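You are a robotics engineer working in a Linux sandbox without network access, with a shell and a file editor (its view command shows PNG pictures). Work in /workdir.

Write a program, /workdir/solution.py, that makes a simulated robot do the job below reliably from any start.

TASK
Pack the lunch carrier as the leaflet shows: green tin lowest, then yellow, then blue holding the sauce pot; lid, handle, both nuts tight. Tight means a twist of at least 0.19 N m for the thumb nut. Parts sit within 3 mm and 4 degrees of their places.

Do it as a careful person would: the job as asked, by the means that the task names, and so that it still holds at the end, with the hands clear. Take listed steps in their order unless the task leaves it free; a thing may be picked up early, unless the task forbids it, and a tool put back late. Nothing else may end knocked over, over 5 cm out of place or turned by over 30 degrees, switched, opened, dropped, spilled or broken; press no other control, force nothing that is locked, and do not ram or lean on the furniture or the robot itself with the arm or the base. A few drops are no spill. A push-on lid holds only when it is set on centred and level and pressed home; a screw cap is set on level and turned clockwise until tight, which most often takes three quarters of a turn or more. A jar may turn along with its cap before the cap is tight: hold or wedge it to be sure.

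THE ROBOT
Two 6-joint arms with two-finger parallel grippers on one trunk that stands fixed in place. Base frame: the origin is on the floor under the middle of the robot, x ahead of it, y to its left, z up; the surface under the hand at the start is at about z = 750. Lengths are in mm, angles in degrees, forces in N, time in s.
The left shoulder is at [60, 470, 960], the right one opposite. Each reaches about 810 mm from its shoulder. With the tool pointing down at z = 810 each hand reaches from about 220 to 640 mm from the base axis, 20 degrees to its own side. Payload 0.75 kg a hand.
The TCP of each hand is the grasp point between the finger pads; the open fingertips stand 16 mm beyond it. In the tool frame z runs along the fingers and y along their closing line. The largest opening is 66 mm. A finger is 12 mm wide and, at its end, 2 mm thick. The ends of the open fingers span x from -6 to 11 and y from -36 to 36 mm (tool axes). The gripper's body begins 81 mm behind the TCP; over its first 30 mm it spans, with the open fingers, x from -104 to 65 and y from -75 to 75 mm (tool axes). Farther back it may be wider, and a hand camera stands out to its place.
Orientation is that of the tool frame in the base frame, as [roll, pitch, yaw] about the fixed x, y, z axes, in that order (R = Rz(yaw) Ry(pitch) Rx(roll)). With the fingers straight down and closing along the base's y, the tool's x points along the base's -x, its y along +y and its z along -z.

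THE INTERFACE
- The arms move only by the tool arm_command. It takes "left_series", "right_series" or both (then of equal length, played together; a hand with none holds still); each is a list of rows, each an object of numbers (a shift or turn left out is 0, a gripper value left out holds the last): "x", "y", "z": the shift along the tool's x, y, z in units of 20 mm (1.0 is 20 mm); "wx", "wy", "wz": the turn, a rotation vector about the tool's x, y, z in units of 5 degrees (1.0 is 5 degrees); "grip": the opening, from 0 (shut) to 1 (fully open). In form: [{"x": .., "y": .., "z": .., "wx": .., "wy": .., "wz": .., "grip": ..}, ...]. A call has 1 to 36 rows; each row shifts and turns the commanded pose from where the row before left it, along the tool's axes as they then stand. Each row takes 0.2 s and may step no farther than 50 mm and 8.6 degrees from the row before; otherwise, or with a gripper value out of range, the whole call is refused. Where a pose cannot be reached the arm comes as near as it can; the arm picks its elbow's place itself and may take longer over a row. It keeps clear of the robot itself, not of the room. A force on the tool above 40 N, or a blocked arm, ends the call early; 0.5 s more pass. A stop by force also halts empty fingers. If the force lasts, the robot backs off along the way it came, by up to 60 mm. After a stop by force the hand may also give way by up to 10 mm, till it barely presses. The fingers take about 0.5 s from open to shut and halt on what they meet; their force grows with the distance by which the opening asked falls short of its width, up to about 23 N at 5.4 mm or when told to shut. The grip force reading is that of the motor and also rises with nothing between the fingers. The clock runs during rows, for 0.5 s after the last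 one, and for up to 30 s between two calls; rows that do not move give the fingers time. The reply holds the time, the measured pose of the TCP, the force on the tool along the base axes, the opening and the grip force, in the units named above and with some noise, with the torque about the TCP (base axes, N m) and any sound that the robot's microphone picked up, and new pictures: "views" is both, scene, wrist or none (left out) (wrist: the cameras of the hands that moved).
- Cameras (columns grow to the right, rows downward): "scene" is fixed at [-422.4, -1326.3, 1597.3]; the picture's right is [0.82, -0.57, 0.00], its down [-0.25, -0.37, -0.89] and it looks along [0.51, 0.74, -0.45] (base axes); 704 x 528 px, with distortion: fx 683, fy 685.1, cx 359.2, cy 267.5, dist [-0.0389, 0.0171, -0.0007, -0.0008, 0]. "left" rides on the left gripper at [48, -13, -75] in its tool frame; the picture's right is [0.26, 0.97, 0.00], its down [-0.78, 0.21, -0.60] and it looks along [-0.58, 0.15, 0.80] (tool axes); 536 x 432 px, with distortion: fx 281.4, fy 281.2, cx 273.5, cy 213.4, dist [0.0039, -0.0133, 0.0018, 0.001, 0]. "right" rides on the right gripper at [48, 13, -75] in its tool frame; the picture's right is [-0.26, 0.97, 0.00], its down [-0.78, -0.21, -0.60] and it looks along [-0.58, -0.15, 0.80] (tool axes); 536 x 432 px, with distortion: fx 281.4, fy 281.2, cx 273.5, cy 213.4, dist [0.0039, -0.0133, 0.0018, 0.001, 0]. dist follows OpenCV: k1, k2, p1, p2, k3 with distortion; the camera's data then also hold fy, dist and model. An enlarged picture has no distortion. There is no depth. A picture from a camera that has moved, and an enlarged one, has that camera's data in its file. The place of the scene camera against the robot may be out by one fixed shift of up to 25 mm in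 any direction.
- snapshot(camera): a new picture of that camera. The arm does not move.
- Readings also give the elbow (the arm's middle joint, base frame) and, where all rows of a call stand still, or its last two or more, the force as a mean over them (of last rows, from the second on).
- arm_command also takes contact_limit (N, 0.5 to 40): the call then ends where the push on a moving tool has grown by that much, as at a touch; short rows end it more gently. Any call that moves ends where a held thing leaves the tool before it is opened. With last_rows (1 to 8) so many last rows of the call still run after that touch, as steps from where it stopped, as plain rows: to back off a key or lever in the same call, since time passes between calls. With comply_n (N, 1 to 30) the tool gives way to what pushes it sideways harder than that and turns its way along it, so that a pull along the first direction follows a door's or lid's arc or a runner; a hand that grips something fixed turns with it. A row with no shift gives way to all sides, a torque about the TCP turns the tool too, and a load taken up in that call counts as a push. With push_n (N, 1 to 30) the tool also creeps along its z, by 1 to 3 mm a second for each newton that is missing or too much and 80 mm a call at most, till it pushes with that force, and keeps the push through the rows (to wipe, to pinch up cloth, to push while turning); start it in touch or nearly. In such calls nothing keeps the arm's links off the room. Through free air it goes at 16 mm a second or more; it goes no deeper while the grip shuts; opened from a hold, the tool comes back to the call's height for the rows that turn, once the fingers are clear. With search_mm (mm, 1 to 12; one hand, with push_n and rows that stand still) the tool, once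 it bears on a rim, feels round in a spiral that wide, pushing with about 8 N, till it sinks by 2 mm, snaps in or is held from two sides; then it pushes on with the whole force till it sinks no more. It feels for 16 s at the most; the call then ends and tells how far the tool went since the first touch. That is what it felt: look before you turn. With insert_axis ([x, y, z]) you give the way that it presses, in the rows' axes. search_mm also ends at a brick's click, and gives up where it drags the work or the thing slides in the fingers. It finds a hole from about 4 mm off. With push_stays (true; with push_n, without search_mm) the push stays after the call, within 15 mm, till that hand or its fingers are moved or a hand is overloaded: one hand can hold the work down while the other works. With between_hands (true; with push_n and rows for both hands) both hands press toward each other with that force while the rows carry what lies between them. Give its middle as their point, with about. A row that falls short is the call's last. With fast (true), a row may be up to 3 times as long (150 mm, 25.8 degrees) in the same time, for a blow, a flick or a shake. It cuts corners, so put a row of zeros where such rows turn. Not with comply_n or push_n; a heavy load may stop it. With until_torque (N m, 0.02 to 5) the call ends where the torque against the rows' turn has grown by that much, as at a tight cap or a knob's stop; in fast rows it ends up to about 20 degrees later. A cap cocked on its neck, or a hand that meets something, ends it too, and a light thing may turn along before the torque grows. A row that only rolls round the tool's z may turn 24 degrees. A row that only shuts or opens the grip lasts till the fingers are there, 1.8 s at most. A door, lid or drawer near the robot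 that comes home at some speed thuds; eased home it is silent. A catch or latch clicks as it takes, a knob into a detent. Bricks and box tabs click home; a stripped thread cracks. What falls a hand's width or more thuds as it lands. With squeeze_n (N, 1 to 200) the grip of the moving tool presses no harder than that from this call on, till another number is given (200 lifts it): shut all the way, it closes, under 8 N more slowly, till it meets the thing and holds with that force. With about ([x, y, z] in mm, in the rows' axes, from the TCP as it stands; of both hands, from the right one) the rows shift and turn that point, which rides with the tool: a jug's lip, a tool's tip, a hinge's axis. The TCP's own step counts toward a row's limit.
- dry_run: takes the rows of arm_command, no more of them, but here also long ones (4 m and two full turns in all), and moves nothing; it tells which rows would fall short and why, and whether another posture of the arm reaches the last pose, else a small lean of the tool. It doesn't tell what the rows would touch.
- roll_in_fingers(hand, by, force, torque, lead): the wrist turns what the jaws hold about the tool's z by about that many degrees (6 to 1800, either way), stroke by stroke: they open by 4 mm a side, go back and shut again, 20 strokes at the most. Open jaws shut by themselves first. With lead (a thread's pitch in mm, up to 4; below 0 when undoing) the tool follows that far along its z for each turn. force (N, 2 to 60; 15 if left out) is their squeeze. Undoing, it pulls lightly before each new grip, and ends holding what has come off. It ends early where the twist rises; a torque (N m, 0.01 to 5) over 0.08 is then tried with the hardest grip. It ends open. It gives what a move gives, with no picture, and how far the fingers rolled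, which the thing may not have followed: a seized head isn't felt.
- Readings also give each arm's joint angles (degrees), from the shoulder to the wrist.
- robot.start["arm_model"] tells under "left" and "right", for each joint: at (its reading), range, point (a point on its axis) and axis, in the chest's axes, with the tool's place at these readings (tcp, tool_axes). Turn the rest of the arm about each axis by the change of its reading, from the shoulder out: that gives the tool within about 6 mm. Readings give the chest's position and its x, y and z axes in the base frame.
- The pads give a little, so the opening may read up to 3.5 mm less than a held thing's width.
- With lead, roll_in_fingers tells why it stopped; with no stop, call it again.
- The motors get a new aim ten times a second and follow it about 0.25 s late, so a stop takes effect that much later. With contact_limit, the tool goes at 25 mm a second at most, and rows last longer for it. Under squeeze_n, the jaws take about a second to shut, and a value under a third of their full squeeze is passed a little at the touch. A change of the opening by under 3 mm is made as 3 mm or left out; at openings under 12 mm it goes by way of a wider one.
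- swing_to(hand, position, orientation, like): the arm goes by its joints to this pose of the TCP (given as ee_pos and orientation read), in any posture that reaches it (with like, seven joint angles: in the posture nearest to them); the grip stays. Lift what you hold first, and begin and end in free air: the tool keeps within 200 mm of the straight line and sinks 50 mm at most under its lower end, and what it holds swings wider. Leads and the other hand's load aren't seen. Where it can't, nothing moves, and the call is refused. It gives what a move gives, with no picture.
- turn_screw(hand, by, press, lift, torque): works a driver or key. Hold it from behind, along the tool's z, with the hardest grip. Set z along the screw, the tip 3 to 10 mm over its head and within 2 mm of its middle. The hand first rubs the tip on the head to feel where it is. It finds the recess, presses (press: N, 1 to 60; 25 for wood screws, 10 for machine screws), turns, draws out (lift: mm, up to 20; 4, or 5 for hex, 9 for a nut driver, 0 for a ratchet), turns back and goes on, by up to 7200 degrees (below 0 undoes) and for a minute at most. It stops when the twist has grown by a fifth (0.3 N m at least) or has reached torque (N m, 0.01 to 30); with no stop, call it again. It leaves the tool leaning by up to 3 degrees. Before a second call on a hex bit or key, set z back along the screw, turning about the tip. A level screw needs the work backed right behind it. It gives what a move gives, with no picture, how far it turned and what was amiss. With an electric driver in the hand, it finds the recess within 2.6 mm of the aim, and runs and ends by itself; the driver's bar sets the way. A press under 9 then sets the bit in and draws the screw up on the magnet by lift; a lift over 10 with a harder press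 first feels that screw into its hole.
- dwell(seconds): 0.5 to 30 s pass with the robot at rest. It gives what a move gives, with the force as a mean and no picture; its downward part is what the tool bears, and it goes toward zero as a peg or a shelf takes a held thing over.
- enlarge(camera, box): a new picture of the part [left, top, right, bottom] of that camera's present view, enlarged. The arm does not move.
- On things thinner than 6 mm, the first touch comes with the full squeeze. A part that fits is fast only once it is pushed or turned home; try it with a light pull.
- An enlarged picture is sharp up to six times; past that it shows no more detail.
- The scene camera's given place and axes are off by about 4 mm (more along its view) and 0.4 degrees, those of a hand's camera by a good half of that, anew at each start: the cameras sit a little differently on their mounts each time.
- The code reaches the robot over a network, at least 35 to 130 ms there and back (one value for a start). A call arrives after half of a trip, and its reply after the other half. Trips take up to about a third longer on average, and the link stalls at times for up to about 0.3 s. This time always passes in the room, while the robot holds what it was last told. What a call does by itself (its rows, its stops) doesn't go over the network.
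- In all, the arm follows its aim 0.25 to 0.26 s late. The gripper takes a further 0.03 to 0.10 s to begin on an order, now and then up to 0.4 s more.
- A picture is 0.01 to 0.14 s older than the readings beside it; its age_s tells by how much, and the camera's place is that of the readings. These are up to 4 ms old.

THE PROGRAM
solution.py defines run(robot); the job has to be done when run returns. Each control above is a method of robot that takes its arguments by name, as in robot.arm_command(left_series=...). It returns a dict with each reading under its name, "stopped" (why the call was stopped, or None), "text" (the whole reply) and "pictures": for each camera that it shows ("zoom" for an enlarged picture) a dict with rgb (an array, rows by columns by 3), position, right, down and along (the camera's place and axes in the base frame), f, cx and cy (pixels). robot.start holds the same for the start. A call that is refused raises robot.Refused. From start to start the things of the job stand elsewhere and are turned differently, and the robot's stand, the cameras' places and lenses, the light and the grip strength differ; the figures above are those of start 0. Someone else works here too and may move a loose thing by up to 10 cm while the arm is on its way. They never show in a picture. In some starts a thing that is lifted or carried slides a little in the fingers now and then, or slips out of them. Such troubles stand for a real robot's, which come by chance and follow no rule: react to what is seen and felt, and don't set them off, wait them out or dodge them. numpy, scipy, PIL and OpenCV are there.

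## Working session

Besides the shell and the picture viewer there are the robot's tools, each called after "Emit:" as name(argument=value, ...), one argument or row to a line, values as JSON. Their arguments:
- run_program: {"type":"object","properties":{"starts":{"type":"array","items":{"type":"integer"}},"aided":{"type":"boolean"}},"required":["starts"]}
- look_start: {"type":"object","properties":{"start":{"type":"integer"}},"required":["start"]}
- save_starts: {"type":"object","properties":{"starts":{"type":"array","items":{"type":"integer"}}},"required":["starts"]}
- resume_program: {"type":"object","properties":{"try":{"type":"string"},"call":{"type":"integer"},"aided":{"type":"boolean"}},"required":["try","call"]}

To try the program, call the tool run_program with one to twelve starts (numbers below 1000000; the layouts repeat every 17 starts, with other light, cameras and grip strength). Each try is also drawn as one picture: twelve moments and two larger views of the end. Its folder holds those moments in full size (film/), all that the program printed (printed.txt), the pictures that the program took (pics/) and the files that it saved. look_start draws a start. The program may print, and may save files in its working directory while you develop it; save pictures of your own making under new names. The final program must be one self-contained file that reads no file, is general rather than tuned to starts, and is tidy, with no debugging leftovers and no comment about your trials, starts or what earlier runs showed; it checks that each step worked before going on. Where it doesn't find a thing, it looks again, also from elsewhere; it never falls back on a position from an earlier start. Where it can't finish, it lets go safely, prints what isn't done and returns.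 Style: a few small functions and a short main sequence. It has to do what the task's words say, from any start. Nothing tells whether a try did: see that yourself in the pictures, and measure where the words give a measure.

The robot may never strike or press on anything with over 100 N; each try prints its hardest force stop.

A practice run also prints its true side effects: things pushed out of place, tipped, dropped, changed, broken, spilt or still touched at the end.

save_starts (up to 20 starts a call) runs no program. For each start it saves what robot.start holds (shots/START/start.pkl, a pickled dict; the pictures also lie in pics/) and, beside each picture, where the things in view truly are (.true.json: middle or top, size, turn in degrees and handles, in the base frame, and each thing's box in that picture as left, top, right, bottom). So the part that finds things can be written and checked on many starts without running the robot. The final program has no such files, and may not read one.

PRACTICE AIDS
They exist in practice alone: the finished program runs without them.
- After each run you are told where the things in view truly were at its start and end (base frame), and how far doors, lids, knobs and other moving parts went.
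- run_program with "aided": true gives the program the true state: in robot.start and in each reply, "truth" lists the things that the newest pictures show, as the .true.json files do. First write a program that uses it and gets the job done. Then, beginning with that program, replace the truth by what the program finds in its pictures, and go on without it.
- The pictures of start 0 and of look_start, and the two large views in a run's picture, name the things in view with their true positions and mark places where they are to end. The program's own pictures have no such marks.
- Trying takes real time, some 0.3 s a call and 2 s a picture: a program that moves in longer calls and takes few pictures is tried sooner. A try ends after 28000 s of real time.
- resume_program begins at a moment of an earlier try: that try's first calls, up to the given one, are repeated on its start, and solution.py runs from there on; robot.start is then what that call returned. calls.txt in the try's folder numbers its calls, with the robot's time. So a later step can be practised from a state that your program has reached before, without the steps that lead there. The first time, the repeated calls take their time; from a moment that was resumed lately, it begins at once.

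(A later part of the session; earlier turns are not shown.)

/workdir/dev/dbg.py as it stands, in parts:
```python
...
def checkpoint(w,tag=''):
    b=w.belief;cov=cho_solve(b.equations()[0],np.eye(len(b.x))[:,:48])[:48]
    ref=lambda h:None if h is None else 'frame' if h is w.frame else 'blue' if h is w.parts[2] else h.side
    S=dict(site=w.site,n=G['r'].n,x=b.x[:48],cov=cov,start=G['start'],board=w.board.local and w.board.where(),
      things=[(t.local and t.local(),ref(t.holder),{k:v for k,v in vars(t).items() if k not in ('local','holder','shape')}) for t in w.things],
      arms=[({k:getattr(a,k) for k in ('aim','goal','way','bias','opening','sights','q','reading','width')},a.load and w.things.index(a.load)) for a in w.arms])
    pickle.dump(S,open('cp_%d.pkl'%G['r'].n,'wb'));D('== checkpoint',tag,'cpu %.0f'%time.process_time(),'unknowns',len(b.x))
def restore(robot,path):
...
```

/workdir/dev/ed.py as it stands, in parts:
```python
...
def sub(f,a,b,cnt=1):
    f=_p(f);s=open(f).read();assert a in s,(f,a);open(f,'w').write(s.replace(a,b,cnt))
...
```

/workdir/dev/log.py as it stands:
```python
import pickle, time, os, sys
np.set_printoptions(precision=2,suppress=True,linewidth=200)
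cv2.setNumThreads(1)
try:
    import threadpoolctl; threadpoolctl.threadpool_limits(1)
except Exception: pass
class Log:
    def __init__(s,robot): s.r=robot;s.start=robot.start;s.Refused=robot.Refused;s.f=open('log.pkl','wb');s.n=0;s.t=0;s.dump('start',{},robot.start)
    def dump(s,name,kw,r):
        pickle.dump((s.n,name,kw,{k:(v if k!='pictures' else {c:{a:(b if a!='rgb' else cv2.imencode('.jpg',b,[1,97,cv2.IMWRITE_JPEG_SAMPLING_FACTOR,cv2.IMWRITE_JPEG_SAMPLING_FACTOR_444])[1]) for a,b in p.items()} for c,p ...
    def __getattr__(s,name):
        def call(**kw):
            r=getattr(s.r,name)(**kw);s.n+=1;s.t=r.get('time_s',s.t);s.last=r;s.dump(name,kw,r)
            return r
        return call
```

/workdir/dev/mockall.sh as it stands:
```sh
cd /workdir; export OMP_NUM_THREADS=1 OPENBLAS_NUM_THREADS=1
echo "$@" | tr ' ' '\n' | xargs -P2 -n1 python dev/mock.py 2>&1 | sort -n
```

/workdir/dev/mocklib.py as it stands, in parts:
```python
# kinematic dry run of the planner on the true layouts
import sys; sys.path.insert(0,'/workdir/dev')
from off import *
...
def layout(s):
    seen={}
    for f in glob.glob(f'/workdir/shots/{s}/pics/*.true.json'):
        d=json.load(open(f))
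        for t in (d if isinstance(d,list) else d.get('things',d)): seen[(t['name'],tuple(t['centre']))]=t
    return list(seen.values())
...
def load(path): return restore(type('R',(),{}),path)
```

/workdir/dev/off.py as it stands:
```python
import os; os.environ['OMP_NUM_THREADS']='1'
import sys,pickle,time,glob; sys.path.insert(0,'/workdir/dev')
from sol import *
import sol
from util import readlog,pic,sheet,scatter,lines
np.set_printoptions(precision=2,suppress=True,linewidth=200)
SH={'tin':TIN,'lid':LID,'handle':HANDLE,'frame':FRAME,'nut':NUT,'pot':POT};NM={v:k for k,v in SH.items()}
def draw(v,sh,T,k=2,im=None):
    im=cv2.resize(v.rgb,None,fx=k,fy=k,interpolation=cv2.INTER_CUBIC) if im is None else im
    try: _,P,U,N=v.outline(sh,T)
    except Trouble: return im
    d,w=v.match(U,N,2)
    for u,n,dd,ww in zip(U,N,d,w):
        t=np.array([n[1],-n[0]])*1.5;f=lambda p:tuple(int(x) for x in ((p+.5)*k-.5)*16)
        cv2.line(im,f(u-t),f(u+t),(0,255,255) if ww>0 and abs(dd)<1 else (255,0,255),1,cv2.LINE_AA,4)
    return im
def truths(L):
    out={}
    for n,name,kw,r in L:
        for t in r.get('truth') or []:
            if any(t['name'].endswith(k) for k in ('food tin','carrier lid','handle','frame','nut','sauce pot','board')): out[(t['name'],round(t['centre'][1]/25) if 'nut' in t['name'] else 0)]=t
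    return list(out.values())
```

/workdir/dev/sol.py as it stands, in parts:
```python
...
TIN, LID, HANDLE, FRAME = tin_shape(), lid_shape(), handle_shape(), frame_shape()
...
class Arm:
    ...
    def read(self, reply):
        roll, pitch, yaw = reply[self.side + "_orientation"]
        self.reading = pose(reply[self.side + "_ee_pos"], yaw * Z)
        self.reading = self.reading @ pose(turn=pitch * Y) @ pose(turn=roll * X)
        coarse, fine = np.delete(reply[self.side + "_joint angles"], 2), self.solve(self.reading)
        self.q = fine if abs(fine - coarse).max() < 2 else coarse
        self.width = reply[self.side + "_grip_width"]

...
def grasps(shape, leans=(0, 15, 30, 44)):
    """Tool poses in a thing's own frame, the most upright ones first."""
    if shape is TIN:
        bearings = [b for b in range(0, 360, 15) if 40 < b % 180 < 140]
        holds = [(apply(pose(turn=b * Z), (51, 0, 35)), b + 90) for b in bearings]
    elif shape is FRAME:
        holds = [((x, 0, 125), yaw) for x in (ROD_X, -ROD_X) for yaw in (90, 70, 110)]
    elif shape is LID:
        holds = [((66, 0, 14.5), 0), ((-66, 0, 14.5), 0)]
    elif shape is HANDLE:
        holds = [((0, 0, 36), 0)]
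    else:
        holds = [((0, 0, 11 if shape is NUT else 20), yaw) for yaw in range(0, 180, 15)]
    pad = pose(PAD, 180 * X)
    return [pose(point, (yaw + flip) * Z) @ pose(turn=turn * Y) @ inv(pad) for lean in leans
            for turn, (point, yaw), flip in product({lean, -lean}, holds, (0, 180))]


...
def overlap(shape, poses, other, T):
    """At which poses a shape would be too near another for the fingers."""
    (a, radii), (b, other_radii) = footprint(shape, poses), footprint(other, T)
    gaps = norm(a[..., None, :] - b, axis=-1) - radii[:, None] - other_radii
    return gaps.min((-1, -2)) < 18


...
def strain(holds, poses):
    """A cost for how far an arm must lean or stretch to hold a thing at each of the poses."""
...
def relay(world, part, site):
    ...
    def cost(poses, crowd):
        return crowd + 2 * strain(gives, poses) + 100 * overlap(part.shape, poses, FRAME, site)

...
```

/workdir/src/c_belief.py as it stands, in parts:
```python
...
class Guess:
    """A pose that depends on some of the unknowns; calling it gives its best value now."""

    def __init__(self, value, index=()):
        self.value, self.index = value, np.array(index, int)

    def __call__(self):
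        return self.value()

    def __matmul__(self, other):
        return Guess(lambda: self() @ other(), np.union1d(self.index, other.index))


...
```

```bash
cd /workdir && cat dev/mocklib.py dev/mk.py dev/show.sh dev/x.py dev/ed.py; ls; ls tries 2>/dev/null | tail; python - <<'E'
import sys; sys.path.insert(0,'/workdir/dev')
from mocklib import *
for s in range(17):
    TT=layout(s)
    print(s,' '.join('%s(%d,%d,%d%s)'%(t['name'].replace(' food','').split()[0][:5] if 'nut' not in t['name'] else 'nut',t['centre'][0],t['centre'][1],t['yaw'],',t%d'%t['tilt'] if t['tilt']>1 else '') for t in TT if t['centre'][2]<900 and t['size'][2]<200)[:400])
E
```

```text
# kinematic dry run of the planner on the true layouts
import sys; sys.path.insert(0,'/workdir/dev')
from off import *
import json
def layout(s):
    seen={}
    for f in glob.glob(f'/workdir/shots/{s}/pics/*.true.json'):
        d=json.load(open(f))
        for t in (d if isinstance(d,list) else d.get('things',d)): seen[(t['name'],tuple(t['centre']))]=t
    return list(seen.values())
def follow(a,path,learn=1,**k): a.q=a.goal=path[-1];a.reading=a.links(a.q)[5];a.rows=getattr(a,'rows',0)+len(path)
def grip(a,o,**k): a.opening=o;a.width=o or 22
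def check(a):
    if a.load: a.width=GRIP_WIDTH[a.load.shape]
Arm.follow=follow;Arm.grip=grip;Arm.check_load=check
def look(w,a,t,reach=0): t.sights+=1;t.flat=t.where()[2,2]>.995;return True
sol.look=look
out=[]
_pick=sol.pick
def pick(w,t,m):
    out.append('%s:%s%d>(%d,%d,%d)'%(t.name.split()[0],m.arm.side[0],angle(m.grasp[:3,2],-Z),*six(m.place)[[0,1,5]]) if m.place[2,3]<760 else '%s:%s%d'%(t.name.split()[0].upper(),m.arm.side[0],angle(m.grasp[:3,2],-Z)));_pick(w,t,m)
sol.pick=pick
def stroke(w,a,n): n.turned+=310;return 310 if n.turned<1600 else 5
sol.stroke=stroke
_go=sol.go_to
def go_to(w,a,T):
    if angle(T[:3,2],-Z)>44.5 and not a.load: out.append('hold:%s%d'%(a.side[0],angle(T[:3,2],-Z)))
    _go(w,a,T)
sol.go_to=go_to

_d=open('/workdir/dev/dbg.py').read();G={}
exec(_d[_d.index('def restore'):_d.index("wrap('choose_site'")])
def load(path): return restore(type('R',(),{}),path)
import glob,sys
def source(): return ''.join(open(f).read() for f in sorted(glob.glob('/workdir/src/[a-z]_*.py')))
if __name__=='__main__':
    s=source()
    open('/workdir/dev/sol.py','w').write(s)
    for f in sys.argv[1:]: s+='\n\n'+open('/workdir/dev/'+f).read()
    open('/workdir/solution.py','w').write(s.rstrip()+'\n')
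# show.sh RUNGLOB [from-call]
awk -v f=${2:-0} '$1+0>=f' /workdir/runs/$1*/dbg.txt | grep -v '^ *File\|\^\^\|try: r=' | cut -c1-140 | sed 's/  */ /g' | head -${3:-90}
holds=takes(w,part);poses,crowd=spots(w,part)
c=crowd+2*strain(g,poses)+detour(part,poses)+strain(holds,poses)
print((strain(g,poses)<100).sum(),(strain(holds,poses)<100).sum(),(c<100).sum())
for T in islice(cheapest(poses,c),10): print(six(T).round(),len(usable(w,part,g,[T])),len(usable(w,part,holds,turns_of(part.shape,T))),[t.name for t in in_the_way(w,part,T)])
def _p(f):
    import glob;return f if '/' in f else glob.glob('/workdir/src/'+f+'_*.py')[0]
def sub(f,a,b,cnt=1):
    f=_p(f);s=open(f).read();assert a in s,(f,a);open(f,'w').write(s.replace(a,b,cnt))
def between(f,a,b,new):
    f=_p(f);s=open(f).read();i=s.index(a);j=s.index(b,i+1) if b else len(s);open(f,'w').write(s[:i]+new+s[j:])
dev
pics
runs
shots
solution.py
src
start0
tmp
0 carri(516,-39,-90) green(522,146,-90) yello(436,-224,-90) blue(496,359,138) red(416,167,19) carri(525,-369,-90) carri(406,-33,-90) nut(438,-371,-126) nut(598,-217,-46,t39) long(481,-39,-90)
1 carri(524,-36,-91) green(532,148,-91) yello(441,-220,-91) blue(478,376,-18) red(440,192,41) carri(482,-414,27) carri(414,-30,-91) nut(526,-188,-109) nut(374,-116,-153,t52) long(489,-36,-91) rice(662,-226,-90)
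2 carri(524,1,-89) green(525,186,-89) yello(440,-205,7) blue(412,387,69) red(378,225,74) carri(558,-360,-14) carri(414,4,-89) nut(562,-133,-89) nut(594,-212,96) long(489,0,-89) rice(662,-176,-90) rice(722,-164,-170)Traceback (most recent call last):
  File "<stdin>", line 5, in <module>
  File "<stdin>", line 5, in <genexpr>
KeyError: 'size'
```

```bash
cd /workdir && cat > dev/lay.py <<'E'
import sys; sys.path.insert(0,'/workdir/dev')
from mocklib import *
names=['bamboo','frame','green','yellow','blue','sauce pot','lid','handle','nut']
for s in range(17):
    TT=layout(s)
    print(s,' '.join('%s(%d,%d%s%s)'%(n[:3],t['centre'][0],t['centre'][1],',%d'%(t['yaw']%180) if n not in('nut','sauce pot') else '',',t%d'%t['tilt'] if t['tilt']>1 else '') for n in names for t in TT if n in t['name'] and 'pitcher' not in t['name'] and 'yaw' in t))
E
python dev/lay.py
```

```text
0 bam(481,-39,90) fra(516,-39,90) gre(522,146,90) yel(436,-224,90) blu(496,359,138) sau(416,167) lid(525,-369,90) han(406,-33,90) nut(438,-371) nut(598,-217,t39)
1 bam(489,-36,89) fra(524,-36,89) gre(532,148,89) yel(441,-220,89) blu(478,376,162) sau(440,192) lid(482,-414,27) han(414,-30,89) nut(526,-188) nut(374,-116,t52)
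2 bam(489,0,91) fra(524,1,91) gre(525,186,91) yel(440,-205,7) blu(412,387,69) sau(378,225) lid(558,-360,166) han(414,4,91) nut(562,-133) nut(594,-212)
3 bam(345,50,90) fra(371,60,96) gre(385,235,90) yel(300,-135,90) blu(288,473,65) sau(267,243) lid(296,-319,97) han(270,55,90) nut(400,-99) nut(415,-145)
4 bam(538,-92,90) fra(573,-91,90) gre(577,94,90) yel(492,-253,2) blu(501,286,121) sau(462,78) lid(654,-418,91,t9) han(440,-36,85) nut(464,-356) nut(641,-287)
5 bam(387,70,90) fra(422,71,90) gre(426,256,90) yel(309,-196,93) blu(361,490,14) sau(325,210) lid(471,-248,124) han(312,75,90) nut(409,-75) nut(356,-39)
6 bam(544,-110,90) fra(579,-110,90) gre(523,96,92) yel(500,-295,90) blu(566,287,73) sau(428,57,t26) lid(505,-485,166) han(447,-106,86) nut(635,-220) nut(583,-282)
7 bam(445,-3,90) fra(480,-3,90) gre(483,183,90) yel(400,-163,6) blu(361,383,117) sau(327,215,t24) lid(492,-332,90) han(345,50,78) nut(553,-191) nut(382,-306)
8 bam(495,0,90) fra(530,0,90) gre(535,185,90) yel(437,-173,25) blu(531,354,158) sau(400,222) lid(503,-376,172) han(420,5,90) nut(565,-135) nut(592,-217)
9 bam(395,-64,90) fra(430,-64,90) gre(435,121,90) yel(351,-249,90) blu(413,310,33) sau(296,61) lid(460,-433,12) han(320,-59,90) nut(436,-176) nut(497,-248)
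10 bam(436,81,89) fra(471,80,89) gre(479,265,89) yel(389,-104,89) blu(468,447,31) sau(367,220) lid(453,-299,177) han(361,87,89) nut(492,-206) nut(323,131,t52)
11 bam(445,50,90) fra(480,50,90) gre(526,274,178) yel(400,-135,90) blu(423,434,0) sau(340,196) lid(507,-334,85) han(368,67,78) nut(559,-196,t49) nut(368,-262)
12 bam(495,100,90) fra(530,100,90) gre(523,278,5) yel(450,-85,90) blu(461,514,172) sau(437,404) lid(593,-222,72) han(388,90,90) nut(565,-35) nut(439,137)
13 bam(395,-50,90) fra(430,-50,90) gre(435,135,90) yel(350,-235,90) blu(401,322,148) sau(276,196,t20) lid(462,-429,9) han(320,-45,90) nut(447,-276) nut(349,-341)
14 bam(489,18,89) fra(524,18,89) gre(531,202,89) yel(442,-167,89) blu(439,393,102) sau(396,162) lid(561,-366,150) han(414,24,89) nut(604,-135,t38) nut(425,-297)
15 bam(445,-100,90) fra(480,-100,90) gre(485,85,90) yel(400,-285,90) blu(410,311,155) sau(343,46) lid(452,-474,147) han(370,-95,90) nut(327,-53,t34) nut(514,-208)
16 bam(488,-94,89) fra(523,-95,89) gre(571,140,178) yel(440,-279,89) blu(500,321,9) sau(400,142) lid(546,-487,174) han(455,53,6) nut(584,45) nut(428,-406)
```

View /workdir/start0/pics/000_scene.png

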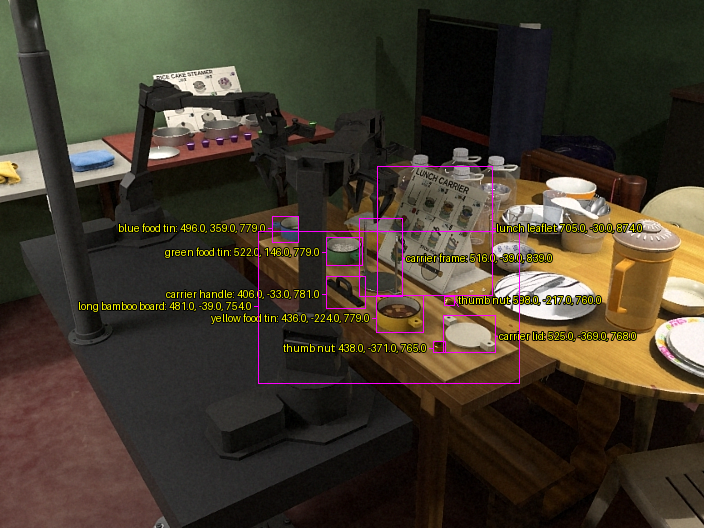

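```bash
cd /workdir && python - <<'E'
import sys; sys.path.insert(0,'dev')
from ed import *
sub('k','''return crowd + 2 * strain(gives, poses) + 100 * overlap(part.shape, poses, FRAME, site)''','''return crowd + 2 * strain(gives, poses) + 2 * overlap(part.shape, poses, FRAME, site)''')
sub('i','''        holds = [((66, 0, 14.5), 0), ((-66, 0, 14.5), 0)]
''','''        holds = [((x, 0, z), yaw) for z, yaw in ((14.5, 0), (20, 90)) for x in (65.5, -65.5)]
''')
E
python dev/mk.py; (sh dev/mockall.sh $(seq 0 16) > tmp/mock.txt 2>&1 &) ; sleep 20; cp dev/sol.py tmp/sol_cross.py; python - <<'E'
import sys; sys.path.insert(0,'/workdir/dev')
s=open('/workdir/dev/sol.py').read().replace("((14.5, 0), (20, 90))","((14.5, 0),)")
for f in ('log.py','dbg.py'): s+='\n\n'+open('/workdir/dev/'+f).read()
open('/workdir/solution.py','w').write(s)
E
```

```text
(no output)
```

Emit:
run_program(
  starts=[37,41],
  aided=true,
)

```text
start 37: the program ran to its end; ended at 1804 s after 776 calls; force stops 0; side effects: none; picture: runs/034_start37/film.png
truly, at the start (base frame, mm): carrier frame middle [371.0, 60.0, 839.0], turned 96.0 degrees; green food tin middle [385.0, 235.0, 779.0], turned -90.0 degrees; yellow food tin middle [300.0, -135.0, 779.0], turned -90.0 degrees; blue food tin middle [288.0, 473.0, 779.0], turned -115.0 degrees; red sauce pot middle [267.0, 243.0, 769.0], turned 136.0 degrees; carrier lid middle [296.0, -319.0, 768.0], turned 97.0 degrees; carrier handle middle [270.0, 55.0, 781.0], turned -90.0 degrees; thumb nut middle [400.0, -99.0, 765.0], turned -132.0 degrees; thumb nut middle [415.0, -145.0, 765.0], turned -90.0 degrees; lunch leaflet middle [563.0, 65.0, 874.0], turned -90.0 degrees; long bamboo board middle [345.0, 50.0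, 754.0], turned -90.0 degrees; dish rag middle [619.0, 364.0, 753.0], its own corners [[520.0, 470.0, 754.0], [602.0, 222.0, 754.0], [712.0, 259.0, 755.0], [634.0, 504.0, 753.0]], 99% lying open; flower mug middle [734.0, 214.0, 798.0], turned 73.0 degrees; rice crumb middle [572.0, -114.0, 753.0], turned -170.0 degrees
truly, at the end (base frame, mm): carrier frame middle [370.0, 6.0, 839.0], turned 92.0 degrees; green food tin middle [370.0, 6.0, 786.0], turned -87.0 degrees; yellow food tin middle [371.0, 7.0, 824.0], turned -88.0 degrees; blue food tin middle [370.0, 7.0, 862.0], turned 92.0 degrees; carrier lid middle [370.0, 6.0, 889.0], turned 93.0 degrees; carrier handle middle [370.0, 6.0, 922.0], turned -88.0 degrees; thumb nut middle [368.0, 74.0, 914.0], turned -42.0 degrees; thumb nut middle [373.0, -62.0, 914.0], turned -63.0 degrees; pitcher lid middle [753.0, -430.0, 985.0], turned -170.0 degrees; dish rag middle [619.0, 364.0, 753.0], its own corners [[520.0, 470.0, 754.0], [602.0, 222.0, 754.0], [712.0, 259.0, 755.0], [634.0, 504.0, 753.0]], 99% lying open; amber pitcher middle [729.0, -434.0, 860.0], turned -170.0 degrees
lost the frame

start 41: the program ran to its end; ended at 1681 s after 862 calls; force stops 0; side effects: none; picture: runs/034_start41/film.png
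truly, at the start (base frame, mm): carrier frame middle [480.0, -3.0, 839.0], turned -90.0 degrees; green food tin middle [483.0, 183.0, 779.0], turned -90.0 degrees; yellow food tin middle [400.0, -163.0, 779.0], turned -174.0 degrees; blue food tin middle [361.0, 383.0, 779.0], turned 117.0 degrees; red sauce pot middle [327.0, 215.0, 767.0], turned 178.0 degrees; carrier lid middle [492.0, -332.0, 768.0], turned -90.0 degrees; carrier handle middle [345.0, 50.0, 781.0], turned 78.0 degrees; thumb nut middle [553.0, -191.0, 765.0], turned 48.0 degrees; thumb nut middle [382.0, -306.0, 765.0], turned 143.0 degrees; long bamboo board middle [445.0, -3.0, 754.0], turned -90.0 degrees; rice crumb middle [607.0, -132.0, 753.0], turned 120.0 degrees; rice crumb middle [612.0, -176.0, 753.0], turned -90.0 degrees; rice crumb middle [640.0, -152.0, 753.0], turned -20.0 degrees; lunch leaflet middle [663.0, 15.0, 874.0], turned -90.0 degrees; rice crumb middle [672.0, -164.0, 753.0], turned -170.0 degrees; dirty spoon middle [780.0, -261.0, 766.0], turned 0.0 degrees
truly, at the end (base frame, mm): carrier frame middle [480.0, -3.0, 839.0], turned -90.0 degrees; green food tin middle [483.0, 183.0, 779.0], turned -90.0 degrees; yellow food tin middle [400.0, -163.0, 779.0], turned -174.0 degrees; blue food tin middle [361.0, 383.0, 779.0], turned 117.0 degrees; red sauce pot middle [327.0, 215.0, 767.0], turned 178.0 degrees; carrier lid middle [492.0, -332.0, 768.0], turned -90.0 degrees; carrier handle middle [345.0, 50.0, 781.0], turned 78.0 degrees; thumb nut middle [553.0, -191.0, 765.0], turned 48.0 degrees; thumb nut middle [382.0, -306.0, 765.0], turned 143.0 degrees
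cannot find: sauce pot
cannot find: sauce pot
cannot find: sauce pot
cannot find: sauce pot
cannot find: sauce pot
cannot find: sauce pot
cannot find: sauce pot
cannot find: sauce pot
cannot find: sauce pot
cannot find: sauce pot
Not done: find the parts; choose a place for the frame; lay the sauce pot ready; lay the lid ready; lay the handle ready; lay the nut ready; lay the nut ready; put on the green tin; put on the yellow tin; put on the blue tin; put on the sauce pot; put on the lid; put on the handle; put on the first nut; run it down; put on the second nut; run it down; tighten the second nut; tighten the first nut
```

```bash
cd /workdir; cat tmp/mock.txt
```

```text
0 11 handle:r0>(529,-215,-60) frame:r15>(417,-7,-90) GREEN:l15 YELLOW:r0 BLUE:l0 SAUCE:l15 LID:r0 HANDLE:r30 NUT:r0 !!! no way to bring the nut to the frame ['fit_part'] at [ 594. -217.  755.  -16.   37.  -44.] takes ['r15', 'r30', 'r44'] gives ['l0'] | 35s
1 11 handle:r0>(557,-261,-105) frame:r15>(425,-2,-91) GREEN:l15 YELLOW:r0 BLUE:l15 SAUCE:l15 LID:r0 HANDLE:r30 NUT:r0 !!! no way to bring the nut to the frame ['fit_part'] at [ 380. -116.  758.   68.  -16. -139.] takes ['r15', 'r30', 'r44'] gives ['l0'] | 35s
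2 12 handle:l15>(421,174,-104) nut:r15>(556,-222,91) frame:l30>(425,-1,-89) GREEN:l15 YELLOW:r0 BLUE:l0 SAUCE:l15 LID:r0 HANDLE:l30 NUT:r0 !!! no way to bring the nut to the frame ['fit_part'] at [ 562. -133.  758.    0.    0.  -89.] takes ['r15', 'r30', 'r44'] gives ['l0'] | 30s
3 13 handle:l0>(337,354,-104) nut:r15>(257,82,-120) frame:l0>(361,2,90) GREEN:l0 YELLOW:r0 BLUE:l0 SAUCE:l0 LID:r0 HANDLE:l15 NUT:r0 NUT:l0 hold:r45 hold:l44 | 55s
4 14 nut:r15>(594,-316,29) yellow:r0>(514,-444,165) frame:r15>(482,-188,-90) green:l30>(530,-44,-60) GREEN:r15 YELLOW:r0 blue:l44>(530,-44,-90) BLUE:r15 SAUCE:r30 LID:r30 HANDLE:r0 NUT:r0 NUT:r0 !!! no way to hold the carrier ['tighten', '__enter__', 'carrier_held'] | 56s
5 10 nut:r0>(299,-42,-30) nut:l15>(339,262,-30) frame:l0>(411,70,-135) GREEN:l0 YELLOW:r44 BLUE:l0 SAUCE:l0 LID:r15 !!! no way to bring the handle to the frame ['fit_part'] at [312.  75. 758.   0.   0. -90.] takes [] gives ['l0', 'l15', 'l30', 'l44', 'r30', 'r44'] | 37s
6 4 sauce:r44>(456,-398,150) nut:r0>(584,-334,-120) nut:r30>(568,-382,-90) !!! no place for the frame within reach ['fit_part', 'place_frame'] | 85s
7 15 sauce:l0>(357,221,180) handle:l0>(381,125,74) handle:l0>(437,301,60) nut:r30>(357,125,60) frame:l15>(429,-3,-90) GREEN:l15 YELLOW:r0 BLUE:l15 SAUCE:l15 LID:r0 HANDLE:l30 NUT:r0 NUT:l0 hold:r44 hold:l45 | 58s
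8 12 handle:l15>(447,192,-104) nut:r15>(551,-240,150) frame:l30>(431,0,-90) GREEN:l15 YELLOW:r15 BLUE:l15 SAUCE:l15 LID:r15 HANDLE:l30 NUT:r0 !!! no way to bring the nut to the frame ['fit_part'] at [ 565. -135.  758.    0.    0.  -90.] takes ['r15', 'r30', 'r44'] gives ['l0'] | 37s
9 13 nut:r15>(483,-256,-60) nut:r30>(339,96,-120) frame:r0>(411,-32,-60) GREEN:l30 YELLOW:r0 BLUE:l15 SAUCE:r15 LID:r0 HANDLE:r44 NUT:r0 NUT:l0 hold:r45 hold:l59 | 40s
10 10 handle:l0>(360,338,-91) nut:l0>(525,175,-121) nut:l0>(525,175,-121) nut:l0>(525,175,-121) nut:l0>(525,175,-121) nut:l0>(525,175,-121) nut:l0>(525,175,-121) nut:l0>(525,175,-121) nut:l0>(525,175,-121) !!! too many [] | 20s
11 11 handle:l0>(389,178,-120) frame:l0>(381,34,-104) GREEN:l0 YELLOW:r15 BLUE:l0 SAUCE:l0 LID:r0 HANDLE:l15 NUT:r0 !!! no way to bring the nut to the frame ['fit_part'] at [ 554. -196.  756.   -9.   48.  -21.] takes ['r0', 'r15', 'r30', 'r44'] gives ['l0'] | 30s
12 15 handle:l0>(407,244,-90) nut:r30>(519,-156,-60) nut:l0>(455,180,-30) yellow:r0>(431,-172,-75) frame:l15>(431,4,-90) GREEN:l15 YELLOW:r15 BLUE:l0 SAUCE:l15 LID:r15 HANDLE:l30 NUT:r0 NUT:l0 hold:r45 hold:l44 | 33s
13 5 sauce:l0>(307,190,150) nut:r15>(307,78,150) frame:r0>(411,-34,-60) GREEN:l44 !!! no clear way for the left arm ['fit_part', 'go_to', 'go_to', 'travel'] | 10s
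14 11 handle:l0>(444,194,-76) frame:l15>(425,19,-105) GREEN:l0 YELLOW:r15 BLUE:l0 SAUCE:l15 LID:r15 HANDLE:l30 NUT:r0 !!! no way to bring the nut to the frame ['fit_part'] at [ 600. -135.  754.   51.   11.  148.] takes ['r30', 'r44'] gives ['l0'] | 25s
15 14 handle:r0>(493,-276,-60) nut:r0>(469,-340,-30) frame:r0>(413,-100,-75) green:l0>(437,76,-90) GREEN:r30 YELLOW:r0 BLUE:l44 SAUCE:r15 LID:r0 HANDLE:r0 NUT:r0 NUT:r0 hold:l60 hold:l60 | 37s
16 13 sauce:r44>(550,-207,119) frame:r0>(431,-109,-60) handle:l0>(460,178,-151) green:l0>(465,18,179) GREEN:r30 YELLOW:r0 BLUE:l44 SAUCE:r0 LID:r0 HANDLE:l44 NUT:r0 !!! no way to bring the nut to the frame ['fit_part'] at [584.  45. 758.   0.   0.  -5.] takes ['l30', 'l44'] gives ['r0'] | 34s
```

```bash
cd /workdir && for r in runs/034_start37 runs/034_start41; do ls --time-style=full-iso -l $r | awk '{print $7,$9}' | head -40 | tr '\n' ' ' | cut -c1-900; echo; ls $r/pics | grep -c png; grep checkpoint $r/dbg.txt | cut -c1-80 | sed 's/  */ /g' | tr '\n' ';' | sed 's/== checkpoint//g; s/unknowns/u/g' | cut -c1-1200; echo; done
```

```text
  00:00:00.000000000 calls.txt 13:47:57.408110322 cp_106.pkl 13:48:41.408267523 cp_130.pkl 13:49:03.347945415 cp_139.pkl 13:50:54.578913751 cp_185.pkl 13:51:22.940014981 cp_198.pkl 13:53:46.106065078 cp_240.pkl 13:54:14.182427548 cp_250.pkl 13:55:07.820572122 cp_266.pkl 13:55:40.060889802 cp_275.pkl 13:58:02.700736232 cp_307.pkl 13:58:55.424533678 cp_319.pkl 14:01:03.312056668 cp_354.pkl 14:01:45.448741955 cp_364.pkl 14:04:38.937897458 cp_403.pkl 14:05:21.750775782 cp_414.pkl 14:08:57.909885828 cp_468.pkl 14:10:04.450521958 cp_491.pkl 14:10:44.111910144 cp_503.pkl 14:13:23.498781561 cp_535.pkl 14:17:14.146779232 cp_586.pkl 14:18:02.602843591 cp_598.pkl 14:20:15.984946940 cp_633.pkl 14:24:13.733844700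 cp_677.pkl 13:46:35.545946112 cp_71.pkl 14:29:12.019806814 cp_720.pkl 14:33:40.917129728 cp_776.pkl 14:33:40.917129728 dbg.txt 14:34:50.741816092 film 00:00:00.000000000 film.png 14:33:03.77

223
 71 186  choose_site cpu 29 u 204; 106 255  fit_part green tin cpu 39 u 264; 130 301  fit_part green tin cpu 43 u 306; 139 323  slide_on green tin cpu 44 u 318; 185 408  fit_part yellow tin cpu 55 u 378; 198 442  slide_on yellow tin cpu 56 u 390; 240 528  RECOVER lost the frame cpu 69 u 498; 250 552  fit_part yellow tin cpu 73 u 534; 266 594  fit_part blue tin cpu 76 u 570; 275 620  slide_on blue tin cpu 78 u 582; 307 693  fit_part sauce pot cpu 87 u 636; 319 730  slide_on sauce pot cpu 89 u 648; 354 786  fit_part lid cpu 96 u 696; 364 813  slide_on lid cpu 97 u 708; 403 884  fit_part handle cpu 107 u 774; 414 909  slide_on handle cpu 107 u 786; 468 1023  fit_part nut cpu 124 u 876; 491 1074  fit_part nut cpu 129 u 912; 503 1102  start_nut nut cpu 130 u 924; 535 1180  run_down nut cpu 140 u 984; 586 1324  fit_part nut cpu 144 u 1056; 598 1362  start_nut nut cpu 145 u 1068; 633 1431  run_down nut cpu 156 u 1122; 677 1566  tighten nut cpu 160 u 1194; 720 1676  tighten nut cpu 171 u 1272; 776 1804  END cpu 183 u 1344;

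  00:00:00.000000000 calls.txt 13:47:32.029806134 cp_119.pkl 13:50:02.539742148 cp_193.pkl 13:52:27.640501104 cp_266.pkl 13:54:58.219064425 cp_339.pkl 13:58:45.052638704 cp_412.pkl 14:02:34.850712625 cp_485.pkl 14:06:49.093891613 cp_560.pkl 14:10:14.935833724 cp_637.pkl 14:13:32.988290575 cp_712.pkl 14:16:42.852856079 cp_787.pkl 14:19:38.529857059 cp_862.pkl 14:19:38.529857059 dbg.txt 14:20:50.949853806 film 00:00:00.000000000 film.png 14:19:29.761857452 fits 14:19:38.389857065 log.pkl 14:19:38.389857065 mov.txt 14:19:29.596666641 pics 14:16:42.737864953 printed.txt 14:19:29.763672040 sights.pkl 13:42:33.705793261 solution.py 

552
 119 212  RECOVER cannot find: sauce pot cpu 39 u 216; 193 358  RECOVER cannot find: sauce pot cpu 59 u 318; 266 505  RECOVER cannot find: sauce pot cpu 77 u 408; 339 642  RECOVER cannot find: sauce pot cpu 95 u 498; 412 801  RECOVER cannot find: sauce pot cpu 114 u 588; 485 944  RECOVER cannot find: sauce pot cpu 134 u 678; 560 1092  RECOVER cannot find: sauce pot cpu 152 u 768; 637 1236  RECOVER cannot find: sauce pot cpu 174 u 858; 712 1374  RECOVER cannot find: sauce pot cpu 194 u 960; 787 1530  RECOVER None cpu 216 u 1050; 862 1681  END cpu 238 u 1146;
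```

View /workdir/runs/034_start37/film.png

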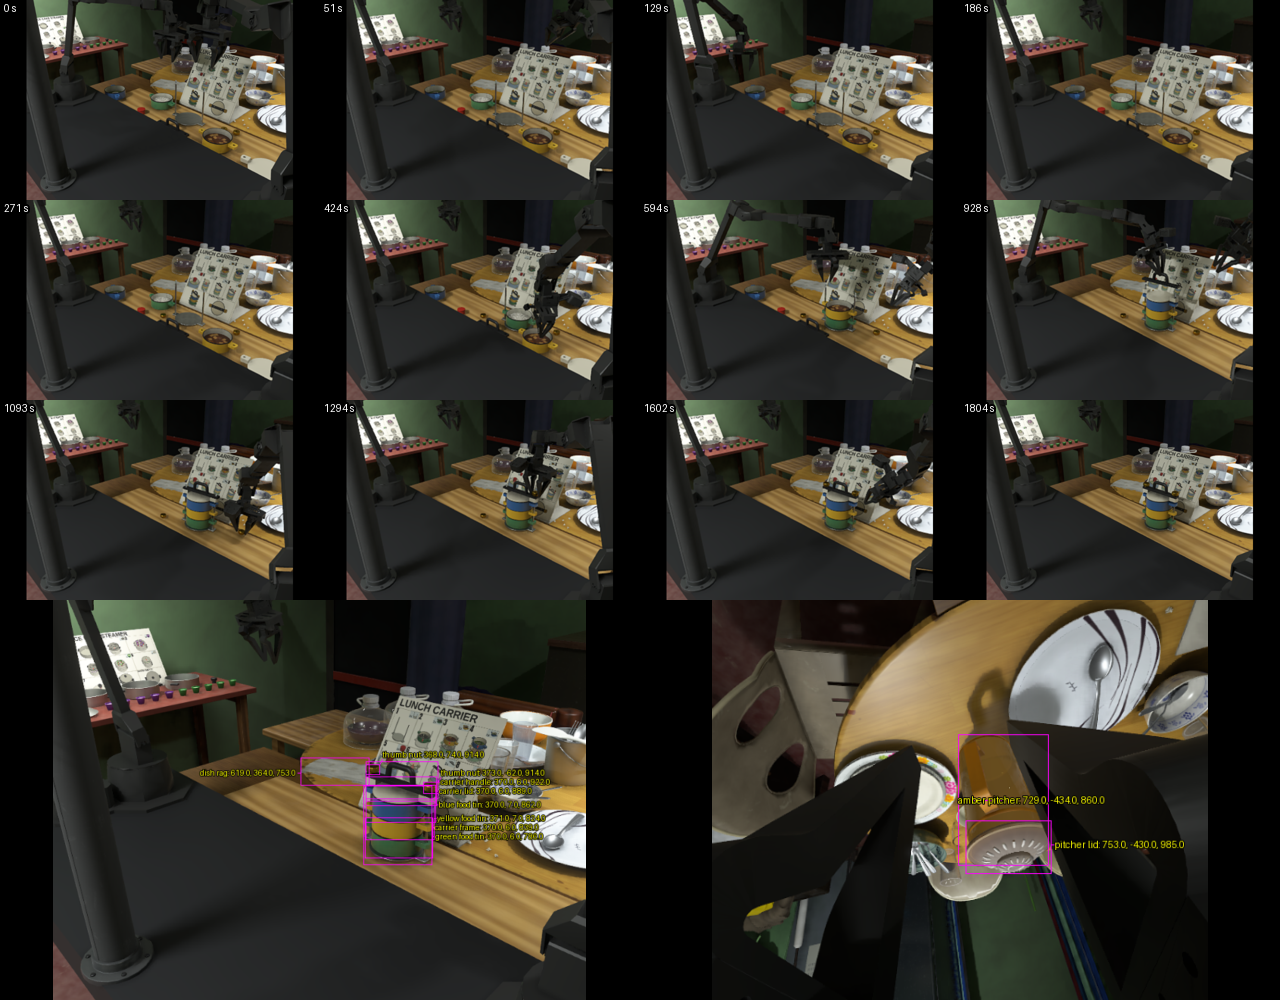

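```bash
cd /workdir && cat > dev/times.py <<'E'
import pickle,sys,glob,collections
f=open(glob.glob('/workdir/runs/%s*/log.pkl'%sys.argv[1].replace(':','_start'))[0],'rb');t=0;S=collections.defaultdict(lambda:[0,0,0])
while True:
    try: n,name,kw,r=pickle.load(f)
    except EOFError: break
    rows=kw.get('left_series') or kw.get('right_series') or []
    k=name
    if rows:
        k='grip' if 'grip' in rows[0] else 'torque' if 'until_torque' in kw else 'roll' if abs(rows[0].get('wz',0))>1.2 and abs(rows[0]['x'])+abs(rows[0]['y'])<.5 and len(rows)>30 else 'short' if len(rows)<10 else 'mid' if len(rows)<25 else 'long'
    t1=r.get('time_s',t);S[k][0]+=1;S[k][1]+=t1-t;S[k][2]+=len(rows);t=t1
for k,v in S.items(): print(k,v[0],'calls %.0f s'%v[1],v[2],'rows')
E
python dev/times.py 034:37; sh dev/show.sh 034_start37 180 400 | grep -v 'saw\|checkpoint' | cut -c1-100 | awk '!/roll/ || $1>690' | head -120; ps aux --sort=-%cpu | head -5 | cut -c1-150; nproc
```

```text
start 1 calls 0 s 0 rows
mid 78 calls 357 s 1293 rows
swing_to 2 calls 2 s 0 rows
long 90 calls 736 s 2948 rows
enlarge 220 calls 0 s 0 rows
short 277 calls 452 s 1190 rows
grip 79 calls 106 s 79 rows
roll 3 calls 23 s 108 rows
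torque 27 calls 127 s 596 rows
 184 402 off_seat green tin [ 1.5 -0.5 0.2]
 185 408 PICK yellow tin right lean 0 [-38. 34. 43.] -> [368. -0. 802. 0. -0. 94.]
 194 432 trimmed in 3 [ 0.9 -0.6 -1.4] w 22.8
 197 437 held 2.2
 210 468 trimmed in 3 [-0.5 -0.6 -0.3 -0.6 -1.1] w 2.2
 211 468 off_seat yellow tin [ 0.3 97.2 0.4]
 214 471 trimmed in 3 [ 0.3 -0.2 -0.2 -0.3 -1. ] w 2.2
 215 471 off_seat yellow tin [ 0.7 97.3 0.5]
 215 471 off_seat yellow tin [ 0.7 97.3 0.5]
 216 473 off_seat yellow tin [ 1.6 85.1 0.9]
 218 474 off_seat yellow tin [ 1.6 84.7 0.9]
 223 488 let go 2.2
 240 528 !! measure lost the frame
 255 565 trimmed in 0 [-0.1 0.1 0.6] w 22.8
 257 570 let go 2.2
 265 590 off_seat yellow tin [1.6 0.8 0.1]
 266 594 PICK blue tin left lean 0 [-10. -50. 43.] -> [368. 0. 840. 0. 0. -86.]
 271 608 trimmed in 0 [ 0.8 -0.6 1.2] w 23.1
 274 613 held 3.1
 286 652 trimmed in 1 [ 0.3 -0.2 0. -0.3 1.2] w 3.1
 287 652 off_seat blue tin [ 1.6 62.8 1.5]
 290 656 trimmed in 3 [-0.1 0.2 0.1 0.1 2.9] w 3.1
 291 656 off_seat blue tin [ 1.2 64.6 1.5]
 291 656 off_seat blue tin [ 1.2 64.6 1.5]
 292 659 off_seat blue tin [ 1.4 50.6 0.7]
 294 660 off_seat blue tin [ 0.5 42.8 0.9]
 298 670 let go 3.1
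 306 689 off_seat blue tin [ 1.1 -0.3 0. ]
 307 693 PICK sauce pot left lean 0 [-3. 1. 28.] -> [368. 0. 853. -0. -0. -26.]
 315 717 trimmed in 1 [-0.1 0.5 -0.5] w 50.0
 318 722 held 33.7
 334 760 trimmed in 5 [ 0.2 -1.2 0.2 -1.2 -1. ] w 33.7
 335 760 off_seat sauce pot [ 2.2 12.7 0.7]
 344 770 trimmed in 9 [-0.3 -0.2 -0.3 -0.2 2.4] w 33.7
 345 770 off_seat sauce pot [ 1.4 15.9 0.6]
 345 770 off_seat sauce pot [ 1.4 15.9 0.6]
 346 773 off_seat sauce pot [0.5 1.1 0.2]
 348 774 off_seat sauce pot [0.5 1. 0.3]
 351 781 let go 33.7
 353 784 off_seat sauce pot [1. 0.2 1.8]
 354 786 PICK lid right lean 0 [-68. -0. 22.] -> [368. 1. 879. -0. -0. 94.]
 360 803 trimmed in 0 [-0.4 0.4 0.2] w 41.7
 363 807 held 21.4
 380 847 trimmed in 3 [-0.3 -0.4 -0.1 -0.3 1.3] w 21.4
 381 847 off_seat lid [ 0.3 44. 1.2]
 388 856 trimmed in 7 [-0.4 0.2 0.1 0.3 -0.8] w 21.4
 389 856 off_seat lid [ 0.7 41.7 1.2]
 389 856 off_seat lid [ 0.7 41.7 1.2]
 390 858 off_seat lid [ 0.9 29.5 0.3]
 392 859 off_seat lid [ 1. 27.7 0.4]
 395 868 let go 21.4
 402 880 off_seat lid [ 1.9 -0.3 0.1]
 403 884 PICK handle left lean 30 [ 1. -0. 44.] -> [368. 1. 899. -0. -0. 94.]
 410 901 trimmed in 1 [ 0.1 0.4 -0.3] w 31.6
 413 906 held 10.5
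 437 968 trimmed in 3 [ 1. -0.7 0.2 -0.8 0.4] w 10.5
 438 968 off_seat handle [ 1.7 27.6 0.8]
 451 983 trimmed in 13 [-0.2 0.1 -0.2 0.1 -1.1] w 10.5
 452 983 off_seat handle [ 0.2 26. 0.6]
 452 983 off_seat handle [ 0.2 26. 0.6]
 453 985 off_seat handle [ 1.3 19. 0.3]
 455 987 off_seat handle [ 1.1 10.5 1. ]
 458 994 let go 10.5
 467 1019 off_seat handle [ 1.8 -0.3 1.5]
 473 1038 PICK nut right lean 0 [ 1. -3. 19.] -> [ 434. -160. 758. 0. 0. 0.]
 482 1060 trimmed in 3 [-0.2 -0.2 -1.5] w 35.0
 485 1065 held 24.1
 488 1070 let go 24.1
 491 1074 PICK nut right lean 0 [-3. -0. 19.] -> [374. -68. 907. 0. -0. -86.]
 499 1095 trimmed in 3 [0.7 0.8 1.4] w 35.2
 502 1100 held 24.8
 508 1113 no fit NUT [372. -67. 944.] 0.48/106
 512 1128 no fit NUT [371. -67. 942.] 0.46/109
 515 1134 no fit NUT [372. -67. 941.] None
 518 1140 no fit NUT [372. -68. 940.] 0.52/110
 527 1163 trimmed in 2 [0.2 0. 0.2 0. 2. ] w 24.8
 528 1163 off_seat nut [ 0.7 21.1 0.8]
 528 1163 trimmed in 0 [ 0.3 -0.1 0.3 -0.1 2.1] w 24.8
 529 1163 off_seat nut [ 0.7 21. 0.9]
 529 1163 off_seat nut [ 0.7 21. 0.9]
 533 1176 off_seat nut [2. 4.7 1.7]
 533 1176 let go 24.8
 543 1206 trimmed in 2 [-0.8 0.6 -0.8] w 34.9
 550 1226 trimmed in 0 [ 0.1 0.6 -0.6] w 35.4
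 558 1250 trimmed in 1 [0.1 0.2 1.1] w 35.4
 568 1274 trimmed in 3 [-0.8 -0.4 0. ] w 34.9
 578 1300 trimmed in 3 [-0.2 1.1 -0.7] w 34.5
 585 1320 trimmed in 0 [ 0.5 -0.9 0.1] w 35.2
 586 1324 PICK nut left lean 0 [-3. -0. 19.] -> [365. 68. 907. -0. -0. 94.]
 593 1344 trimmed in 1 [-1. -0.3 -0.9] w 34.5
 596 1349 held 24.1
 606 1378 no fit NUT [365. 67. 942.] None
 611 1392 no fit FRAME [370. 2. 758.] 0.50/125
 617 1404 trimmed in 2 [-0.8 0.1 -0.8 0.1 1.4] w 24.1
 618 1404 off_seat nut [ 0.6 20.4 0.6]
 626 1414 trimmed in 8 [-0. -0.1 -0. -0.1 -3.3] w 24.1
 627 1414 off_seat nut [ 0.4 15.7 0.3]
 627 1414 off_seat nut [ 0.4 15.7 0.3]
 631 1426 off_seat nut [1.3 5.1 1.1]
 631 1426 let go 24.3
 639 1451 trimmed in 0 [0.2 0.2 1. ] w 35.4
 646 1473 trimmed in 0 [0.4 0.6 1. ] w 34.9
 653 1495 trimmed in 0 [-0.5 -0.5 1.2] w 34.7
 660 1517 trimmed in 0 [-0.2 0.2 0.8] w 35.4
 669 1541 trimmed in 2 [-0.2 0.1 0. ] w 34.7
 676 1562 trimmed in 0 [-0.4 0.2 0.3] w 34.9
 683 1585 no fit LID [371. 3. 879.] 0.49/99
 692 1608 trimmed in 0 [ 1.3 -0.2 1.5] w 42.0
 698 1622 trimmed in 1 [0.5 0.5 0.1] w 34.9
 701 1632 roll l q6 155 [368.8 74.3 918.5] w 24.3 F [0.6, -0.3, 7.1] Mz 0.05
 704 1643 roll l q6 -155 [369.3 74.2 918.5] w 35.4 F [2.8, -2.5, 0.6] Mz 0.0
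 705 1643 trimmed in 0 [ 1. 0.1 -0.2] w 35.4
 707 1654 roll l q6 29 [369.1 74.5 917.3] w 24.3 F [1.5, -2.2, 0.9] Mz -0.06
 709 1661 roll l q6 -155 [371. 75. 917.7] w 35.4 F [3.1, -4.1, -0.4] Mz 0.0
 711 1663 trimmed in 1 [ 0.2 1.3 -0.6] w 35.4
 713 1666 roll l q6 -140 [369.2 75.9 917.9] w 24.3 F [1.4, -2.5, 3.9] Mz -0.07
 715 1668 roll l q6 -155 [368.7 77. 917.8] w 35.4 F [0.5, -0.3, -2.0] Mz -0.03
 717 1670 trimmed in 1 [ 0.4 -0.3 -0.2] w 35.4
 728 1694 no fit FRAME [371. 4. 764.] 0.49/122
 730 1701 !! fit out of sight
USER       PID %CPU %MEM    VSZ   RSS TTY      STAT START   TIME COMMAND
root      3481  0.3  0.0      0     0 ?        I    11:55   0:29 [kdamond.0]
root         1  0.2  0.3  65708 13520 ?        S<Ll 09:00   0:57 /process_api --firecracker-init --addr 0.0.0.0:2024 --max-ws-buffer-size 32768 --bloc
root      4983  0.0  0.0      0     0 ?        I    13:52   0:00 [kworker/1:0-events]
2
```

```bash
cd /workdir && grep 'POT\|SCAN' runs/034_start41/dbg.txt | head -24 | sed 's/  */ /g'; grep -c POT runs/034_start41/dbg.txt; grep 'POT \[3[12].\. *2[012]' runs/034_start41/dbg.txt | head -8
```

```text
 4 10 SCAN left [440. 340. 758.]
 12 16 SCAN left [440. 110. 758.]
 21 35 SCAN right [ 440. -340. 758.]
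 29 44 SCAN right [ 440. -110. 758.]
 35 61 SCAN right [442. -6. 758.]
 42 69 no fit POT [344. 196. 758.] 0.29/179
 45 69 SCAN right [ 444. -126. 758.]
 50 78 no fit POT [ 376. -294. 758.] 0.30/155
 53 86 SCAN left [440. 114. 758.]
 60 96 SCAN right [ 446. -336. 758.]
 65 112 SCAN left [438. 324. 758.]
 70 116 no fit POT [382. 448. 758.] 0.42/171
 71 122 SCAN right [442. -6. 758.]
 76 126 no fit POT [348. 194. 758.] 0.27/154
 77 126 no fit POT [560. 160. 758.] 0.23/148
 77 126 SCAN right [ 444. -126. 758.]
 81 131 no fit POT [354. 186. 758.] 0.24/128
 82 135 SCAN left [440. 114. 758.]
 87 149 SCAN right [ 446. -336. 758.]
 91 157 SCAN left [438. 324. 758.]
 96 166 SCAN right [442. -6. 758.]
 100 172 SCAN right [ 444. -126. 758.]
 104 180 SCAN left [440. 114. 758.]
 109 187 no fit POT [ 548. -172. 758.] 0.36/84
100
```

```bash
cd /workdir && cat dev/off.py | head -40; ls runs/034_start41/pics | sed -n 60,84p | tr '\n' ' '; python - <<'E'
import cv2,numpy as np,glob,pickle
f=open('/workdir/runs/034_start41/log.pkl','rb');ims=[]
while True:
    try: n,name,kw,r=pickle.load(f)
    except EOFError: break
    if name=='enlarge' and kw['camera']=='left' and kw['box'][2]-kw['box'][0]>530 and 52<n<110: ims.append((n,cv2.imdecode(r['pictures']['zoom']['rgb'],1)[...,::-1]))
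print([(n,i.shape) for n,i in ims])
cv2.imwrite('/workdir/tmp/a.png',cv2.resize(np.hstack([ims[0][1],ims[1][1]]),None,fx=.7,fy=.7))
E
```

```text
import os; os.environ['OMP_NUM_THREADS']='1'
import sys,pickle,time,glob; sys.path.insert(0,'/workdir/dev')
from sol import *
import sol
from util import readlog,pic,sheet,scatter,lines
np.set_printoptions(precision=2,suppress=True,linewidth=200)
SH={'tin':TIN,'lid':LID,'handle':HANDLE,'frame':FRAME,'nut':NUT,'pot':POT};NM={v:k for k,v in SH.items()}
def draw(v,sh,T,k=2,im=None):
    im=cv2.resize(v.rgb,None,fx=k,fy=k,interpolation=cv2.INTER_CUBIC) if im is None else im
    try: _,P,U,N=v.outline(sh,T)
    except Trouble: return im
    d,w=v.match(U,N,2)
    for u,n,dd,ww in zip(U,N,d,w):
        t=np.array([n[1],-n[0]])*1.5;f=lambda p:tuple(int(x) for x in ((p+.5)*k-.5)*16)
        cv2.line(im,f(u-t),f(u+t),(0,255,255) if ww>0 and abs(dd)<1 else (255,0,255),1,cv2.LINE_AA,4)
    return im
def truths(L):
    out={}
    for n,name,kw,r in L:
        for t in r.get('truth') or []:
            if any(t['name'].endswith(k) for k in ('food tin','carrier lid','handle','frame','nut','sauce pot','board')): out[(t['name'],round(t['centre'][1]/25) if 'nut' in t['name'] else 0)]=t
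    return list(out.values())
048_zoom.png 049_zoom.json 049_zoom.png 050_zoom.json 050_zoom.png 051_zoom.json 051_zoom.png 052_zoom.json 052_zoom.png 053_zoom.json 053_zoom.png 056_zoom.json 056_zoom.png 057_zoom.json 057_zoom.png 058_zoom.json 058_zoom.png 059_zoom.json 059_zoom.png 060_zoom.json 060_zoom.png 061_zoom.json 061_zoom.png 065_zoom.json 065_zoom.png [(55, (434, 536, 3)), (67, (434, 536, 3)), (84, (434, 536, 3)), (93, (434, 536, 3)), (106, (434, 536, 3))]
```

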